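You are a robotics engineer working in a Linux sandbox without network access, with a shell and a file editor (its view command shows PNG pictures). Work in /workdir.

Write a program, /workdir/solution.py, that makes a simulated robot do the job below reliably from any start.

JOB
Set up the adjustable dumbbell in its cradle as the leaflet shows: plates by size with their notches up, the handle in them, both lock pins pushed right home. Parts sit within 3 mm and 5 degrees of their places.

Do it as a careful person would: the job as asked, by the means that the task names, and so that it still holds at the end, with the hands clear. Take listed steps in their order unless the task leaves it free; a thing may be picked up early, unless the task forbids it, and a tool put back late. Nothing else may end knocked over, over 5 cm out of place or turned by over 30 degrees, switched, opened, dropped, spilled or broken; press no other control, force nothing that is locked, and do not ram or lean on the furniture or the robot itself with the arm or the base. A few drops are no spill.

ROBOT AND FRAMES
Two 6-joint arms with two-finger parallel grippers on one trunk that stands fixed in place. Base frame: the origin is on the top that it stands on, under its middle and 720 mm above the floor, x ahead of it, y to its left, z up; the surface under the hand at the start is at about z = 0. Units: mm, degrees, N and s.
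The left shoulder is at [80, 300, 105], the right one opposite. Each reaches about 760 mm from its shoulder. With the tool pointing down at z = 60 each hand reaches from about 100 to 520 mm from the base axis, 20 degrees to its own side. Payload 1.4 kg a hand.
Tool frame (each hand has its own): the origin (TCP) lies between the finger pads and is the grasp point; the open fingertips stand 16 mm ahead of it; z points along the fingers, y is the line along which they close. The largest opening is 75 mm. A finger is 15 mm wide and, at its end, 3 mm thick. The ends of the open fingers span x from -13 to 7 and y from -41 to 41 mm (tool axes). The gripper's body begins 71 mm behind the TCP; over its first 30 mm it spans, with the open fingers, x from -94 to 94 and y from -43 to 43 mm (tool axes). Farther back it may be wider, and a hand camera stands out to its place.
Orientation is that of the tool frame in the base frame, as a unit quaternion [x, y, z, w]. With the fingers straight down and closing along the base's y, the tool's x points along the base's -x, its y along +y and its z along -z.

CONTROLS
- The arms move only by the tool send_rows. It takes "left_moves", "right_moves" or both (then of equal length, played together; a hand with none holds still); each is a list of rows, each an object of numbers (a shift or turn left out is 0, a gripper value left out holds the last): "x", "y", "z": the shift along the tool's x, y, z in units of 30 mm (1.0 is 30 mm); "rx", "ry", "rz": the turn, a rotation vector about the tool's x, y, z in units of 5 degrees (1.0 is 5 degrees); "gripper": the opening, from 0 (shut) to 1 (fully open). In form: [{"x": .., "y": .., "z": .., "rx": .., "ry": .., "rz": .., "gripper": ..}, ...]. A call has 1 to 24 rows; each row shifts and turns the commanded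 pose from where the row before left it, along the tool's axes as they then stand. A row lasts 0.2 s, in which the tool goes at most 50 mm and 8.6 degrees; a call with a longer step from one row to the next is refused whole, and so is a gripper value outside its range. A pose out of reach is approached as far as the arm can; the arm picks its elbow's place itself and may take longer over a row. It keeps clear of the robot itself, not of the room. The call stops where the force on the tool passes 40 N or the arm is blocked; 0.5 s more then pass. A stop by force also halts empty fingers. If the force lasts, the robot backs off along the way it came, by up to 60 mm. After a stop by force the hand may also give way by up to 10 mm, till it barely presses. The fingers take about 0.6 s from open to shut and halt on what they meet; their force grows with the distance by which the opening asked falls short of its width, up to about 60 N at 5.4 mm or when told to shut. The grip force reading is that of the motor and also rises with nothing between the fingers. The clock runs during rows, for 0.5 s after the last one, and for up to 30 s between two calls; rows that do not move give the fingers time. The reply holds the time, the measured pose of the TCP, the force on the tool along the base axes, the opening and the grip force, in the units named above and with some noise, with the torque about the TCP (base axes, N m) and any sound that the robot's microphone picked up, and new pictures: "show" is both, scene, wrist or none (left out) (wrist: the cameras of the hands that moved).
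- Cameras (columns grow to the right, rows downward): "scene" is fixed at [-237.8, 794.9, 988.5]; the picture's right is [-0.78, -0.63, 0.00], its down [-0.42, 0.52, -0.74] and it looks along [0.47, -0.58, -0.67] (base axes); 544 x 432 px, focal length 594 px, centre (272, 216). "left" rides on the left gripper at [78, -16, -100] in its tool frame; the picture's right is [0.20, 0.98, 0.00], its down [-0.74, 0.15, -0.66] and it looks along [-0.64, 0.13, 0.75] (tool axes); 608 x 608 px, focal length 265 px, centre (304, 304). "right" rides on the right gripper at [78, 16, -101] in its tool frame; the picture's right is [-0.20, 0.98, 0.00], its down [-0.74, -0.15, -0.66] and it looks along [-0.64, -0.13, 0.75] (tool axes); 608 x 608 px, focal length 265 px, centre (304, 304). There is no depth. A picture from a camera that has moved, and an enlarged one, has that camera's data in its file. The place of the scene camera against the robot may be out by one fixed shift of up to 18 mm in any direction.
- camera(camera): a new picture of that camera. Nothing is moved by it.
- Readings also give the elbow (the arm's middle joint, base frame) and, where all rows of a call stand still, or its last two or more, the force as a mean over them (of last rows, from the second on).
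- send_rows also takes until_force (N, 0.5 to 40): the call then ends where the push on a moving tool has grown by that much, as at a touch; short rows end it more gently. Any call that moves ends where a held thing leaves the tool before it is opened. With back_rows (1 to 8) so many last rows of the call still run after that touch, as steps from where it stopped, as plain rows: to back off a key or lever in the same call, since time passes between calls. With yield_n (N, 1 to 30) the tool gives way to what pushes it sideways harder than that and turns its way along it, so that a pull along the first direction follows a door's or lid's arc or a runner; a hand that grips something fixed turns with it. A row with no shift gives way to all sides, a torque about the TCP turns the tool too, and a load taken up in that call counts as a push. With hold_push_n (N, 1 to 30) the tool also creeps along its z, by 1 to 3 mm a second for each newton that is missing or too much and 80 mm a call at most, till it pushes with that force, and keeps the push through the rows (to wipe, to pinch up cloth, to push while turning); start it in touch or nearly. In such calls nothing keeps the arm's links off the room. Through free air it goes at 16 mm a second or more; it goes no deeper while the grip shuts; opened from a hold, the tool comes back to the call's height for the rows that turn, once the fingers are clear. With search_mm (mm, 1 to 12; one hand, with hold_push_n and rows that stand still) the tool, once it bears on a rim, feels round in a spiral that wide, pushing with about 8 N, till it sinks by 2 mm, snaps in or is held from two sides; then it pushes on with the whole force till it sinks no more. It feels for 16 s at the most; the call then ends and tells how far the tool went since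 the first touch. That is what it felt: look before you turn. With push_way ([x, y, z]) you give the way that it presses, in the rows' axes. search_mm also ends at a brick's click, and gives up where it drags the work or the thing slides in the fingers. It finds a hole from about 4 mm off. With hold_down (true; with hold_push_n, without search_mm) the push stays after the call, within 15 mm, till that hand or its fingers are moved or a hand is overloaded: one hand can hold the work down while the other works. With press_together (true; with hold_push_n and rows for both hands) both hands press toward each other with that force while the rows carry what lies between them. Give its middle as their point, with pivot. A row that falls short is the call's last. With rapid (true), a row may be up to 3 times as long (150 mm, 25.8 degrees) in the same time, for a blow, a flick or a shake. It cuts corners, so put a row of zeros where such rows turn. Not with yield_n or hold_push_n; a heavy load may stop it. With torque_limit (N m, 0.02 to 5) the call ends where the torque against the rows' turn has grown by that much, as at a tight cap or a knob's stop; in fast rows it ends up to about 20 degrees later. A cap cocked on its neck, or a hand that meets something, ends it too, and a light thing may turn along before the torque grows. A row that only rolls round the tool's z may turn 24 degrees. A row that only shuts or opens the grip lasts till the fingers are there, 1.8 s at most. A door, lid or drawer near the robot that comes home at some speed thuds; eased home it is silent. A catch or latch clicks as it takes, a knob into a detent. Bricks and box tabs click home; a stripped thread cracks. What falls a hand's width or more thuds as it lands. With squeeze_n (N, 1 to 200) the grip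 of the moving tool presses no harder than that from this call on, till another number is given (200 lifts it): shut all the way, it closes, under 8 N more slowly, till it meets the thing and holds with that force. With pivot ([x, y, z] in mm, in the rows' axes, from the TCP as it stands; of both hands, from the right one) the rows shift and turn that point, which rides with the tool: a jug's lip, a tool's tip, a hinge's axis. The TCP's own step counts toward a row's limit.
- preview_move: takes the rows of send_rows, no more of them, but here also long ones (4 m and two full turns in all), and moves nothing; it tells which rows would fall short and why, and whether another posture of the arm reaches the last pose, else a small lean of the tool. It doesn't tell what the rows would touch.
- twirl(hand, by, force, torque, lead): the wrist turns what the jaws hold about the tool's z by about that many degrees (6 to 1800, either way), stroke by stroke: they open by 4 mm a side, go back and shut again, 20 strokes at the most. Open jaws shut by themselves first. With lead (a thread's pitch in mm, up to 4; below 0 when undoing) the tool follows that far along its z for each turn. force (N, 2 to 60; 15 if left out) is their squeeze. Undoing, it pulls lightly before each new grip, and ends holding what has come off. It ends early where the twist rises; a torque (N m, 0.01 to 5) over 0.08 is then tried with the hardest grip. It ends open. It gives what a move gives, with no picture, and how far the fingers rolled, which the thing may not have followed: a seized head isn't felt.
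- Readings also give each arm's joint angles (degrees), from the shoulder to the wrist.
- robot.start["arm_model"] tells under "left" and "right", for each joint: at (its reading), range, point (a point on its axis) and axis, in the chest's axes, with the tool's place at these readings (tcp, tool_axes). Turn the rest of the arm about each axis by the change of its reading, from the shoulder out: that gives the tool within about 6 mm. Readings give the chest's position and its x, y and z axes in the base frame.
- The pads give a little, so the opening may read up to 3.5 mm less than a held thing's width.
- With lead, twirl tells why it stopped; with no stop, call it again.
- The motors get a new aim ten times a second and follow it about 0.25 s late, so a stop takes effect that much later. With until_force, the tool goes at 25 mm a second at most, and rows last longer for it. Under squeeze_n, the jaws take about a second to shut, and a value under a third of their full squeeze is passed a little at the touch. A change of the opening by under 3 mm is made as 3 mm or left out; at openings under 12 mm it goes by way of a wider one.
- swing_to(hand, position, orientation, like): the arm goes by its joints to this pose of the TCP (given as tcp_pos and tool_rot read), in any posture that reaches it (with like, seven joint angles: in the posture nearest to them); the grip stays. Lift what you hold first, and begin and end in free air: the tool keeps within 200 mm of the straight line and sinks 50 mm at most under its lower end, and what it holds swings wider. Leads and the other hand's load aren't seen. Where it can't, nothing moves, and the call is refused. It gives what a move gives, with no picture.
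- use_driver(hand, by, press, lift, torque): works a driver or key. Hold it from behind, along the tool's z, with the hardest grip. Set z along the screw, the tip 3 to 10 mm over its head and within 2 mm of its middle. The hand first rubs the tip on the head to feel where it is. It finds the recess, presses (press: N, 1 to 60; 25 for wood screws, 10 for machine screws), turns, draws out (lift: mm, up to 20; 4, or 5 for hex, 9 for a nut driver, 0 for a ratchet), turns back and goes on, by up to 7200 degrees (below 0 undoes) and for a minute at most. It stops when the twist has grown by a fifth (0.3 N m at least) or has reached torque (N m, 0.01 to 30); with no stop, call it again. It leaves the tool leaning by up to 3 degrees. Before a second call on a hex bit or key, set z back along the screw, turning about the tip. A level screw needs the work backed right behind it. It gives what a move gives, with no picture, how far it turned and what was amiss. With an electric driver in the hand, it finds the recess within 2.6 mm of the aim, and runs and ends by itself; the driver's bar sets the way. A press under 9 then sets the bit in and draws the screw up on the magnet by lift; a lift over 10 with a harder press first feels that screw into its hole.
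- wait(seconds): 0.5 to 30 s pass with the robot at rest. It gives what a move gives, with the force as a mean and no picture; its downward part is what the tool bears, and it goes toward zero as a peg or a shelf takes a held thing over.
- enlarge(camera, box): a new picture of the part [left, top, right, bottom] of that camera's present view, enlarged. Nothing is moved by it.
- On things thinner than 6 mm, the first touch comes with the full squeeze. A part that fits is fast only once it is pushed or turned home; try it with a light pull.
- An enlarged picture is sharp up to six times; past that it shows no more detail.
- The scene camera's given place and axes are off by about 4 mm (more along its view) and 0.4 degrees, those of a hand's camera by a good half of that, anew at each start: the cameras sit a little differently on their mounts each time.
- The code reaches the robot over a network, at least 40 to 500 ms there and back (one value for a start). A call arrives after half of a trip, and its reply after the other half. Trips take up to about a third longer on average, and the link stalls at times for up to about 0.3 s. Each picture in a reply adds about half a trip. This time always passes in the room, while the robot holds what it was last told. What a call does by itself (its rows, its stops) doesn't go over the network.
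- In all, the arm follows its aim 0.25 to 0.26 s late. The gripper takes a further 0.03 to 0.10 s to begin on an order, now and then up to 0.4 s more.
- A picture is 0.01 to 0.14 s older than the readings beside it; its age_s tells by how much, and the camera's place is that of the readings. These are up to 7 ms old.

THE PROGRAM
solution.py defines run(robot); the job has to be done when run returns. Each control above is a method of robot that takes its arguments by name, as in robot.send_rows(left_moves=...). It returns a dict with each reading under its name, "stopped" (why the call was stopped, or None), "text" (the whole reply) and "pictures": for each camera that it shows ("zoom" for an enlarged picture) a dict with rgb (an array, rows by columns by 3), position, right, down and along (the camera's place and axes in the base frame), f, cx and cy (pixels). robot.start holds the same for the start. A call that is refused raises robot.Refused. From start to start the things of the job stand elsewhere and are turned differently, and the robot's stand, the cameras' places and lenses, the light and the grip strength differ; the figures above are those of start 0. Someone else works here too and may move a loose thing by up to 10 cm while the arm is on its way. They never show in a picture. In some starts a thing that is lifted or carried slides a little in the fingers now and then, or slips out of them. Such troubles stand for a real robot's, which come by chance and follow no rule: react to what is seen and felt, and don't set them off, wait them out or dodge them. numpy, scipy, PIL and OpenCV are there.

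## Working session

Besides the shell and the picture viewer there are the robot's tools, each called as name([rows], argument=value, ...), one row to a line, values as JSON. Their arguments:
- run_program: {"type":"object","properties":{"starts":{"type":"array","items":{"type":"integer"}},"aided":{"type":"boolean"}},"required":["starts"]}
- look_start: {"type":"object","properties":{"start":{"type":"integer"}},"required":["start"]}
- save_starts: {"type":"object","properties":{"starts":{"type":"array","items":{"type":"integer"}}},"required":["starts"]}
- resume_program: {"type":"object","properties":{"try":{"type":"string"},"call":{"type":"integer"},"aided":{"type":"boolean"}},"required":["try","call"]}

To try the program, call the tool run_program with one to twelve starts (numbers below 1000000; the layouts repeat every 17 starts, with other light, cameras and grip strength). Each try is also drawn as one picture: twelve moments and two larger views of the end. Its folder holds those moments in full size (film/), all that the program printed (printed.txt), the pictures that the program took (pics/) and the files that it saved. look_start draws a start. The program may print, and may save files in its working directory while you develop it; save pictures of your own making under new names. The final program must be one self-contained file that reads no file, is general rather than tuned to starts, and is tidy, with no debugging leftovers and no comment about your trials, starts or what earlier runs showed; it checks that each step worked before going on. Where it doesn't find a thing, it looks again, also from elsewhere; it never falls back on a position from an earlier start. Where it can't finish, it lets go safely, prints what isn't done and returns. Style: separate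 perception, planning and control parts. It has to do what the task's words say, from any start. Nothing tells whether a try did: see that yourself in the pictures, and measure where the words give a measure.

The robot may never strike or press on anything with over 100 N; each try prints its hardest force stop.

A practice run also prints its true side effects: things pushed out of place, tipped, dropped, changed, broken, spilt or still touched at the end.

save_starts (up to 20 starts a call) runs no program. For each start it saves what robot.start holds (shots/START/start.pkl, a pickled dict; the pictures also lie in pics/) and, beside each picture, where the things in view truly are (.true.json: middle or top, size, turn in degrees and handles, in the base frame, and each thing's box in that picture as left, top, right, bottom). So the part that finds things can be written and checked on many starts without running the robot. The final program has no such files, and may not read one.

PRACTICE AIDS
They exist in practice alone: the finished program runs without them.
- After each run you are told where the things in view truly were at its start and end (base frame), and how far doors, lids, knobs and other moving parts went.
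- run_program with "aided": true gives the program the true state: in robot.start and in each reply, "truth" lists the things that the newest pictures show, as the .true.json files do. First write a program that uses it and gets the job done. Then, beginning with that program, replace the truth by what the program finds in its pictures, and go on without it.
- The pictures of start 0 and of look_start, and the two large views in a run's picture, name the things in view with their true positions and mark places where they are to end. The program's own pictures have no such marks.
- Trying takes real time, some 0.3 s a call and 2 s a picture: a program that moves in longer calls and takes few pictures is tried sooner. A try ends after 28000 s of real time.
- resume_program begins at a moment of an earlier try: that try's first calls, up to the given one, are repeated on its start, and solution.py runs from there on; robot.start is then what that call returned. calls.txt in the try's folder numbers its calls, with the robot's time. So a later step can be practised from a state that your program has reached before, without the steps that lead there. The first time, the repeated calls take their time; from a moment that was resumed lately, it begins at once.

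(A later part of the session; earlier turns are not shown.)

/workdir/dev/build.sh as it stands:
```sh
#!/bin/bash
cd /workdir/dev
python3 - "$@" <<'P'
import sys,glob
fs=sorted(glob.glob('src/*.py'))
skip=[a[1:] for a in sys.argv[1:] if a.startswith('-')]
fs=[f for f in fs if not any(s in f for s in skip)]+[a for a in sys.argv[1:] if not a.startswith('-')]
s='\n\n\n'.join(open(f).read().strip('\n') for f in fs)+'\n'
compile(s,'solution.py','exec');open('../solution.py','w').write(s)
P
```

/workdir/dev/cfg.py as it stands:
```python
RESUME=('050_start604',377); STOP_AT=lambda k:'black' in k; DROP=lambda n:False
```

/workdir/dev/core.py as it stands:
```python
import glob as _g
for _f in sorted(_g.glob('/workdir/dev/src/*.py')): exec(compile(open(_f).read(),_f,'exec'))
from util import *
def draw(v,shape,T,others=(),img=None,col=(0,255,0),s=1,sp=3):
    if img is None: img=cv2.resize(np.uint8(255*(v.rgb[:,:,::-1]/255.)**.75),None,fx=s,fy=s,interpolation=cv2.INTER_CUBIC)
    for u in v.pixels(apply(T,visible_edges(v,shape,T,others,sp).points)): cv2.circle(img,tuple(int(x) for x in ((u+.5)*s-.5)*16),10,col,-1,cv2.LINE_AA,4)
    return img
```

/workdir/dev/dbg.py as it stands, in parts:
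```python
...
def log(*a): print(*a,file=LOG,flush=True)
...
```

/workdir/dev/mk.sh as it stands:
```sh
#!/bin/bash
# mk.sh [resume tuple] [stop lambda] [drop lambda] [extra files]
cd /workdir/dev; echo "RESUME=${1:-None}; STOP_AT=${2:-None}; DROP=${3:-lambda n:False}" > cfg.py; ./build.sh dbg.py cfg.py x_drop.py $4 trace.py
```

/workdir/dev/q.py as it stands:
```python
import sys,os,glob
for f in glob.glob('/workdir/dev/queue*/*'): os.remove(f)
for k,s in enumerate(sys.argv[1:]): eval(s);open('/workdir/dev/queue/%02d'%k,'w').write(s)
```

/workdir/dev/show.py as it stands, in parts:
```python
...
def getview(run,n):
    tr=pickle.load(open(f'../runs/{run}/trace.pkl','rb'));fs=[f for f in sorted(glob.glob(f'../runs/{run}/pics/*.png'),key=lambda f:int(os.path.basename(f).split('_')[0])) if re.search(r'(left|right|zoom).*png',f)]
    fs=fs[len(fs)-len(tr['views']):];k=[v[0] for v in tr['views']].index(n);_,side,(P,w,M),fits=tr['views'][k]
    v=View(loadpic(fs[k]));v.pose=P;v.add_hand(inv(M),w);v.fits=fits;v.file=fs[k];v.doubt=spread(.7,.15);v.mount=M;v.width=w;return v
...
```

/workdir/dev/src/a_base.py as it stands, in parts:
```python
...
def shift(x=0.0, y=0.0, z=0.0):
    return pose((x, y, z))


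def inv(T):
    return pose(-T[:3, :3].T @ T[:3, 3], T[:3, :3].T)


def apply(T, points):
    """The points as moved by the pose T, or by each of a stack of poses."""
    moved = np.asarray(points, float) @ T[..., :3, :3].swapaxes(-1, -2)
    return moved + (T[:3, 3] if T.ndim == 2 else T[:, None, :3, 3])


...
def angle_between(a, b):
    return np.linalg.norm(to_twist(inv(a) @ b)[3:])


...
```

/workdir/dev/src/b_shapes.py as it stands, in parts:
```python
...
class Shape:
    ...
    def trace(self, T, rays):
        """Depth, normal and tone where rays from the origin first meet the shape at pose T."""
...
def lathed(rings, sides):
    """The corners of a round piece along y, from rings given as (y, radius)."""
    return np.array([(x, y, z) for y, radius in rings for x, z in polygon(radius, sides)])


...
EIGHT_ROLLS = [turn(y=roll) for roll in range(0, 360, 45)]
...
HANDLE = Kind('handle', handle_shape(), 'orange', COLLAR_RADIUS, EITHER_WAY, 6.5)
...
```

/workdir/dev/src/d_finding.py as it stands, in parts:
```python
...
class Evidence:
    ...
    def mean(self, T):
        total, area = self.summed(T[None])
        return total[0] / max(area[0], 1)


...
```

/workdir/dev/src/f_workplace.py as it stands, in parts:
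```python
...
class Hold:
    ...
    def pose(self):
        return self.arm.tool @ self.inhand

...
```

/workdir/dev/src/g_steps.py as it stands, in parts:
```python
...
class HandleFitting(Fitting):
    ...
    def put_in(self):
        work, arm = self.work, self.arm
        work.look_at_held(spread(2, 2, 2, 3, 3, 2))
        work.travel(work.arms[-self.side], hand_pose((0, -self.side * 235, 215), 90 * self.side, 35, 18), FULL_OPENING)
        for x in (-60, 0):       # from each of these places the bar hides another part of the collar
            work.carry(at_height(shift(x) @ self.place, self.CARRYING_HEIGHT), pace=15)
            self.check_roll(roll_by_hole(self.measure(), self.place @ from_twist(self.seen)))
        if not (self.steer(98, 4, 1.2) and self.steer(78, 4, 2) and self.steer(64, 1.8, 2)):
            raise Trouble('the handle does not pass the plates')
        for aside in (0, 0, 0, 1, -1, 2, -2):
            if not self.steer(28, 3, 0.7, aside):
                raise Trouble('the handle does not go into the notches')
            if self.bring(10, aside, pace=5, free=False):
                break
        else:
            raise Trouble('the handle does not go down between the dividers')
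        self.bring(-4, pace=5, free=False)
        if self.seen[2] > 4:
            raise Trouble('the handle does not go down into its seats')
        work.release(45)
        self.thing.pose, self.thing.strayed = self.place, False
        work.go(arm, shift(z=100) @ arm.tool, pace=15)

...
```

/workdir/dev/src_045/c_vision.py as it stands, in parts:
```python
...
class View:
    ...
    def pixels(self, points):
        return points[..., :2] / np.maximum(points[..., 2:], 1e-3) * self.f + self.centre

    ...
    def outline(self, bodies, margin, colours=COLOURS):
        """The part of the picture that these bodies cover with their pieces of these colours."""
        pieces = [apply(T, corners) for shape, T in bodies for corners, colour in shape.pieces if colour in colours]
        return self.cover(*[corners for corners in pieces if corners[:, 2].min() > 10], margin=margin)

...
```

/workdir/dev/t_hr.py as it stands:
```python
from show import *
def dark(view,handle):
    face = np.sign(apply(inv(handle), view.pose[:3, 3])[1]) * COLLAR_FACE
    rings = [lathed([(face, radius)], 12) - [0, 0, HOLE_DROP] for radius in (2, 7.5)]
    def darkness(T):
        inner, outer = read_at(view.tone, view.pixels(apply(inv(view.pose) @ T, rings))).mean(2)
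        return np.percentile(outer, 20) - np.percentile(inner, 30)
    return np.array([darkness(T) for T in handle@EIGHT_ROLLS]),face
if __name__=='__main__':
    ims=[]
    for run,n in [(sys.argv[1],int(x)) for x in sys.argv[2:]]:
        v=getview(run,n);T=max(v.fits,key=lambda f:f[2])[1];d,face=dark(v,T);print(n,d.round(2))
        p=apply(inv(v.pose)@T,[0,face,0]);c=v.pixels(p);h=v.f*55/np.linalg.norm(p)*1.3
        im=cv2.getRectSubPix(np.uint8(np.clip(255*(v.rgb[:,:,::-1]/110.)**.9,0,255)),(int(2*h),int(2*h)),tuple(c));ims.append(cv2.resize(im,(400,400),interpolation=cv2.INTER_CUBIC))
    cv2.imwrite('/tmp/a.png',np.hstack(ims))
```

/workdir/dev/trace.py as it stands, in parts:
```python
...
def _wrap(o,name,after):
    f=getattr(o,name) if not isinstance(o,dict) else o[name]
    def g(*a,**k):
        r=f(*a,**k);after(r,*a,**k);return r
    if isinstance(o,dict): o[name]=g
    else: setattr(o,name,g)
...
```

```bash
cd /workdir/dev; grep "^ plan\|^ preview\|TROUBLE\|^ stray\|grip" ../runs/053_start604/log.txt | sed 's/  */ /g;s/array//g' | cut -c1-200 | head -20; ./mk.sh "('050_start611',312)" "lambda k:'right lock' in k"
```

```text
 stray 392 blue plate 3 None
 stray 395 blue plate 4 (([-197.8, -137.1, 5. , -83.3, -40.2, 40.2]), 'normal', ([-0., 0., -1.]), 'up', ([-0.78, 0.62, 0. ]), 'true-est [-1.2 2.1 -0. ] y153.0 t90')
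 preview 397 [-226. -151. 17.] [ 0.14 -0.11 -0.98] 9 right hand would fall short: row 9 (row 9: the arm would meet the robot's body; short by 16.0 mm and 0.0 degrees; no clear posture reaches the last
 plan 13 grasp [ -22. -12. -16. -52. -107. -100.] 37.5 tool [-199. -165. 17. -10. 170. 1.] rest [ -40. -390. 5. -69. -69. 69.]
 grip 408 0 0.0 
 grip 409 51.5 51.4 
TROUBLE 410 the blue plate was missed by the grip
 stray 424 blue plate 3 None
 stray 427 blue plate 4 (([-199. , -136.2, 5. , -84.6, -36.3, 36.3]), 'normal', ([-0., 0., -1.]), 'up', ([-0.73, 0.69, 0. ]), 'true-est [-0. 1.2 -0. ] y153.0 t90')
 plan 1 grasp [ 29. -13. 5. -54. -54. -78.] 34.0 tool [-183. -112. 18. -60. -150. -11.] rest [ -40. -390. 5. -42. -101. 101.]
 grip 439 0 35.1 
 grip 449 48.0 48.1 
 plan 12 grasp [-29. 13. 18. 94. -94. 49.] 34.0 tool [ -74. -384. 18. -56. 136. 18.] rest [ -10. -265. 46. 0. 0. 155.]
 grip 462 0 34.9 
 grip 473 48.0 47.9 
 grip 481 0 9.8 
 grip 496 16 15.8 
```

resume_program(try="050_start611", call=312, aided=true)

```text
start 611: the program ran to its end; ended at 1696 s after 465 calls; force stops 0; side effects: none; picture: runs/054_start611/film.png
truly, at the start (base frame, mm): large weight plate middle [455.0, 312.0, 57.0], turned -90.0 degrees; large weight plate middle [455.0, 198.0, 57.0], turned -90.0 degrees; medium weight plate middle [455.0, 350.0, 51.0], turned -90.0 degrees; medium weight plate middle [455.0, 236.0, 51.0], turned -90.0 degrees; small weight plate middle [455.0, 160.0, 45.0], turned -90.0 degrees; small weight plate middle [455.0, 274.0, 45.0], turned -90.0 degrees; lock pin middle [230.0, 268.0, 12.0], turned -1.0 degrees; large weight plate middle [455.0, -390.0, 57.0], turned -90.0 degrees; large weight plate middle [455.0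, -276.0, 57.0], turned -90.0 degrees; medium weight plate middle [455.0, -238.0, 51.0], turned -90.0 degrees; medium weight plate middle [455.0, -352.0, 51.0], turned -90.0 degrees; small weight plate middle [455.0, -200.0, 45.0], turned -90.0 degrees; small weight plate middle [455.0, -314.0, 45.0], turned -90.0 degrees; lock pin middle [230.0, -308.0, 12.0], turned -179.0 degrees; dumbbell handle middle [229.0, -9.0, 40.0], turned -94.0 degrees; steel handle weight middle [230.0, 495.0, 50.0], turned -90.0 degrees
truly, at the end (base frame, mm): large weight plate middle [350.0, 64.0, 62.0], turned -90.0 degrees; large weight plate middle [350.0, 77.0, 62.0], turned -90.0 degrees; medium weight plate middle [350.0, 91.0, 62.0], turned -90.0 degrees; medium weight plate middle [350.0, 105.0, 62.0], turned -90.0 degrees; small weight plate middle [350.0, 133.0, 62.0], turned -90.0 degrees; small weight plate middle [350.0, 119.0, 62.0], turned -90.0 degrees; lock pin middle [350.0, 114.0, 36.0], turned 4.0 degrees; large weight plate middle [350.0, -104.0, 62.0], turned -90.0 degrees; large weight plate middle [351.0, -117.0, 62.0], turned -90.0 degrees; medium weight plate middle [350.0, -145.0, 62.0], turned -90.0 degrees; medium weight plate middle [351.0, -131.0, 62.0], turned -90.0 degrees; small weight plate middle [349.0, -173.0, 62.0], turned -90.0 degrees; small weight plate middle [350.0, -159.0, 62.0], turned -90.0 degrees; lock pin middle [230.0, -308.0, 12.0], turned -179.0 degrees; dumbbell handle middle [350.0, -20.0, 62.0], turned -90.0 degrees; dumbbell leaflet middle [629.0, -20.0, 133.0], turned -90.0 degrees
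Trouble: the lock pin does not sit right.
Trouble: the lock pin does not sit right.
Trouble: the lock pin does not sit right.
Trouble: the lock pin does not sit right.
Trouble: the lock pin does not sit right.
Trouble: the lock pin does not sit right.
Trouble: the lock pin does not show at its place.
Trouble: the lock pin does not sit right.
Trouble: the lock pin does not sit right.
Trouble: the lock pin does not show at its place.
Trouble: the lock pin does not sit right.
Trouble: the lock pin does not show at its place.
Trouble: the lock pin does not sit right.
Trouble: the lock pin does not show at its place.
Trouble: the lock pin does not show at its place.
Trouble: the lock pin does not show at its place.
Not done: push the left lock pin home; push the right lock pin home.
```

```bash
cd /workdir/dev; sed -n '/^== lay the handle/,/^== push the left/p' ../runs/054_start611/log.txt | grep -v "orient\|^left_\|^time" | sed 's/  */ /g' | cut -c1-130 | sed -n '18,40p'
```

```text
 go 331 r [-128. 12. 93.] err [ 0.3 -0.7 -2.7 -0.3 0.1 0.3] F [-0.2 0.4 0.8] w 60.0 
 sight 332 orange 0.52 286 [-126.9 12.3 40. 0.5 0.3 2. ] true-est [-1.1 -0.3 0. ] y-89.0 t45
 go 333 r [-128. 12. 43.] err [-0.8 0.6 -1.8 -0.1 0.2 0.5] F [0.3 0.3 0.5] w 60.0 
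 grip 334 0 27.6 
 go 335 r [-128. 12. 170.] err [ 2.9 -0.1 1.6 0.4 -0.1 -0. ] F [-0.7 -2.1 -8. ] w 27.6 
 sight 336 orange 0.64 160 [-126.3 12.4 170.3 0.6 0.7 1.4] true-est [-1.7 0.6 -0.3] y-89.0 t45
 go 337 l [ -4. 244. 227.] err [ 1.2 -0.6 0.4 0. 0. 0. ] F [-0.6 -0.8 -1.9] w 75.0 
 go 338 r [-61. 2. 171.] err [ 0.3 1.1 1.6 0.5 -0.3 -0.2] F [-1.7 -1.3 -7.4] w 27.6 
 sight 339 orange 0.62 156 [-59.4 3.4 170.8 0.8 -0.4 -0.2] true-est [-1.6 -0.4 0.2] y-90.0 t46
 sight 340 orange 0.74 106 [-61.1 2.8 170.4 0.9 -0.4 -0.3] true-est [0.1 0.2 0.6] y-90.0 t46
 go 341 r [ -0. 2. 170.] err [-0.1 -0. 0.6 0.3 -0.3 -0.4] F [-1.7 -1.4 -7. ] w 27.6 
 sight 342 orange 0.60 157 [ 0.5 1.4 169.5 0.3 -0.3 -0.2] true-est [-0.5 -0.4 0.5] y-90.0 t45
 sight 343 orange 0.60 178 [ -0. 0.3 169.6 0.6 -0.4 -0.2] true-est [0. 0.7 1.4] y-90.0 t45
 go 344 r [ 0. 2. 164.] err [ 0.3 0.2 -2.5 -0.3 -0. 0.2] F [ 0.4 1.8 -5.8] w 27.6 
 sight 345 orange 0.60 157 [ 1.5 2. 160.9 -0.4 0.1 0.2] true-est [-0.5 -1. 1.1] y-90.0 t45
 sight 346 orange 0.57 198 [ 0.8 0.8 161. -0.3 0.2 0.2] true-est [0.2 0.2 1. ] y-90.0 t45
 go 347 r [ 1. 2. 163.] err [ 0.3 1. -1. 0.1 0.2 0. ] F [ 1.2 1.9 -5.3] w 27.6 
 sight 348 orange 0.59 157 [ 1.9 3. 160.5 -0. 0.1 -0. ] true-est [-0.9 -1. 0.5] y-90.0 t45
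 sight 349 orange 0.59 195 [ 0.9 1.8 160.8 0.1 0.3 -0.1] true-est [0.1 0.2 0.2] y-90.0 t45
 go 350 r [ 1. 2. 162.] err [ 0.6 0.3 -0.4 -0.2 0.1 0.2] F [-0.7 0.9 -6.2] w 27.6 
 sight 351 orange 0.58 157 [ 2.3 2.4 160.8 -0.2 0. 0.2] true-est [-1.3 -0.4 1.2] y-90.0 t45
 sight 352 orange 0.60 198 [ 1.4 1.3 160.9 0.1 0.1 0.1] true-est [-0.4 0.7 1.1] y-90.0 t45
 go 353 r [ 1. 2. 161.] err [-0.9 1.7 0.5 -0. 0.1 0.1] F [ 1. 1.4 -5.7] w 27.6 
```

```bash
cd /workdir/dev; python3 -W ignore t_hr.py 054_start611 340 343 346
```

```text
340 [-0.05 -0.1  -0.01  0.01 -0.03 -0.01  0.01  0.17]
343 [-0.34 -0.04 -0.04 -0.01 -0.03 -0.03 -0.04 -0.09]
346 [-0.33 -0.04 -0.04 -0.02 -0.02 -0.03 -0.03  0.59]
```

View /tmp/a.png

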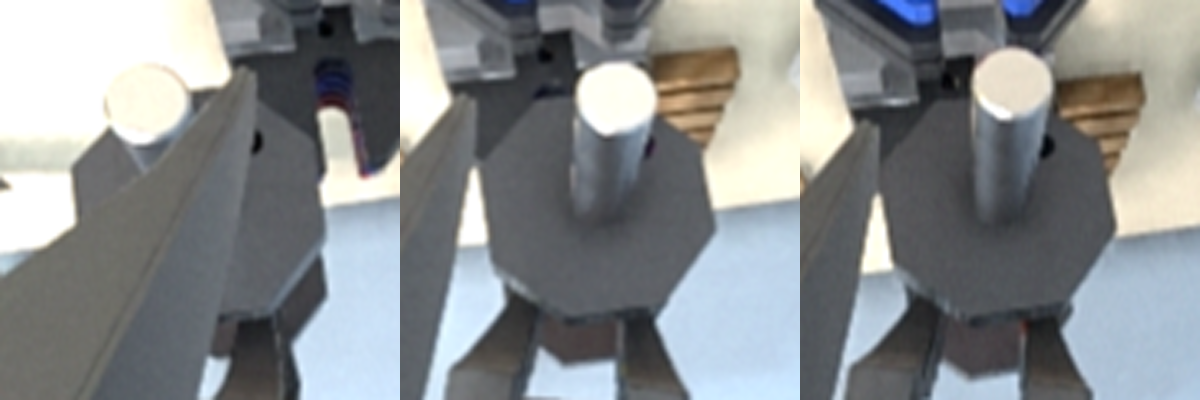

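```bash
cd /workdir/dev; cat > /tmp/t.py <<'P'
import sys;sys.path.insert(0,'/workdir/dev')
from show import *
v=getview('054_start611',343);print(v.pose[:3,3])
mask=v.outline(v.fingers,6)|~v.free
for z in(169,200,230):
 for x in(0,20,35,45,55,65):
  T=shift(x,0,z);C=inv(v.pose)@T;row=[]
  for R in EIGHT_ROLLS:
    P=apply(C@R,lathed([(75.1,4.8)],12)-[0,0,26]);d=np.linalg.norm(P,axis=1);px=v.pixels(P).astype(int)
    t=HANDLE.shape.trace(C,P/d[:,None])[0]
    row.append(((t>d-1)&~mask[px[:,1],px[:,0]]).mean())
  print(z,x,np.round(row,1))
P
python3 -W ignore /tmp/t.py
```

```text
[-29.59 368.11 262.83]
169 0 [0.1 1.  1.  1.  1.  1.  1.  0.5]
169 20 [0.5 1.  1.  1.  1.  1.  1.  0.1]
169 35 [0.7 1.  1.  1.  1.  1.  1.  0. ]
169 45 [0.8 1.  1.  1.  1.  1.  1.  0. ]
169 55 [1. 1. 1. 1. 1. 1. 1. 0.]
169 65 [1. 1. 1. 1. 1. 1. 1. 0.]
200 0 [0.3 1.  1.  1.  1.  1.  1.  0.1]
200 20 [0.7 1.  1.  1.  1.  1.  1.  0. ]
200 35 [1. 1. 1. 1. 1. 1. 1. 0.]
200 45 [1.  1.  1.  1.  1.  1.  0.8 0. ]
200 55 [1.  1.  1.  1.  1.  1.  0.7 0. ]
200 65 [1.  1.  1.  1.  1.  1.  0.7 0. ]
230 0 [0.8 1.  1.  1.  1.  1.  1.  0. ]
230 20 [1.  1.  1.  1.  1.  1.  0.5 0. ]
230 35 [1.  1.  1.  1.  1.  1.  0.4 0. ]
230 45 [1.  1.  1.  1.  1.  1.  0.3 0.2]
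230 55 [1.  1.  1.  1.  1.  1.  0.2 0.3]
230 65 [1.  1.  1.  1.  1.  1.  0.2 0.4]
```

```bash
cd /workdir/dev; sed -i 's/for z in(169,200,230)/for z in(169,150)/; s/for x in(0,20,35,45,55,65)/for x in(10,0,-10,-20,-30,-40,-50)/' /tmp/t.py; python3 -W ignore /tmp/t.py
```

```text
[-29.59 368.11 262.83]
169 10 [0.3 1.  1.  1.  1.  1.  1.  0.2]
169 0 [0.1 1.  1.  1.  1.  1.  1.  0.5]
169 -10 [0.  0.8 0.8 1.  1.  1.  1.  0.7]
169 -20 [0.  0.  0.  1.  1.  1.  1.  0.8]
169 -30 [0.  0.  0.  0.3 1.  1.  1.  1. ]
169 -40 [0. 0. 0. 0. 1. 1. 1. 1.]
169 -50 [0.  0.  0.  0.  0.4 1.  1.  0.5]
150 10 [0.2 1.  1.  1.  1.  1.  1.  0.4]
150 0 [0.  1.  1.  1.  1.  1.  1.  0.6]
150 -10 [0.  0.5 0.2 1.  1.  1.  1.  0.7]
150 -20 [0.  0.  0.  0.5 1.  1.  1.  0.9]
150 -30 [0. 0. 0. 0. 1. 1. 1. 1.]
150 -40 [0.  0.  0.  0.  0.6 1.  1.  1. ]
150 -50 [0.  0.3 0.  0.  0.  1.  1.  0.2]
```

```bash
cd /workdir/dev; sed -i 's/for x in (-60, 0):  /for x in (-32, 0):  /' src/g_steps.py; cat >> trace.py <<'P'
_wrap(globals(),'roll_by_hole',lambda r,v,T:log(' roll',robot.n,'handle',round(angle_between(r,T))))
_wrap(globals(),'roll_by_notch',lambda r,v,T:log(' roll',robot.n,'plate',round(angle_between(r,T))))
P
./mk.sh "('050_start611',312)" "lambda k:'right lock' in k"
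```

```text
(no output)
```

resume_program(try="050_start611", call=312, aided=true)

```text
start 611: the program ran to its end; ended at 963 s after 145 calls; force stops 0; side effects: none; picture: runs/055_start611/film.png
truly, at the start (base frame, mm): large weight plate middle [455.0, 312.0, 57.0], turned -90.0 degrees; large weight plate middle [455.0, 198.0, 57.0], turned -90.0 degrees; medium weight plate middle [455.0, 350.0, 51.0], turned -90.0 degrees; medium weight plate middle [455.0, 236.0, 51.0], turned -90.0 degrees; small weight plate middle [455.0, 160.0, 45.0], turned -90.0 degrees; small weight plate middle [455.0, 274.0, 45.0], turned -90.0 degrees; lock pin middle [230.0, 268.0, 12.0], turned -1.0 degrees; large weight plate middle [455.0, -390.0, 57.0], turned -90.0 degrees; large weight plate middle [455.0, -276.0, 57.0], turned -90.0 degrees; medium weight plate middle [455.0, -238.0, 51.0], turned -90.0 degrees; medium weight plate middle [455.0, -352.0, 51.0], turned -90.0 degrees; small weight plate middle [455.0, -200.0, 45.0], turned -90.0 degrees; small weight plate middle [455.0, -314.0, 45.0], turned -90.0 degrees; lock pin middle [230.0, -308.0, 12.0], turned -179.0 degrees; dumbbell handle middle [229.0, -9.0, 40.0], turned -94.0 degrees; steel handle weight middle [230.0, 495.0, 50.0], turned -90.0 degrees
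truly, at the end (base frame, mm): large weight plate middle [350.0, 64.0, 62.0], turned -90.0 degrees; large weight plate middle [350.0, 77.0, 62.0], turned -90.0 degrees; medium weight plate middle [350.0, 91.0, 62.0], turned -90.0 degrees; medium weight plate middle [350.0, 105.0, 62.0], turned -90.0 degrees; small weight plate middle [350.0, 132.0, 62.0], turned -90.0 degrees; small weight plate middle [350.0, 119.0, 62.0], turned -90.0 degrees; lock pin middle [351.0, 100.0, 35.0], turned 0.0 degrees; large weight plate middle [350.0, -104.0, 62.0], turned -90.0 degrees; large weight plate middle [351.0, -117.0, 62.0], turned -90.0 degrees; medium weight plate middle [350.0, -145.0, 62.0], turned -90.0 degrees; medium weight plate middle [351.0, -131.0, 62.0], turned -90.0 degrees; small weight plate middle [350.0, -173.0, 62.0], turned -90.0 degrees; small weight plate middle [350.0, -159.0, 62.0], turned -90.0 degrees; lock pin middle [230.0, -308.0, 12.0], turned -179.0 degrees; dumbbell handle middle [350.0, -20.0, 62.0], turned -90.0 degrees; steel handle weight middle [230.0, 495.0, 50.0], turned -90.0 degrees
Trouble: the handle has the wrong side up.
halted
```

```bash
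cd /workdir/dev; cp -r src src_055; python3 q.py; ./mk.sh
```

```text
(no output)
```

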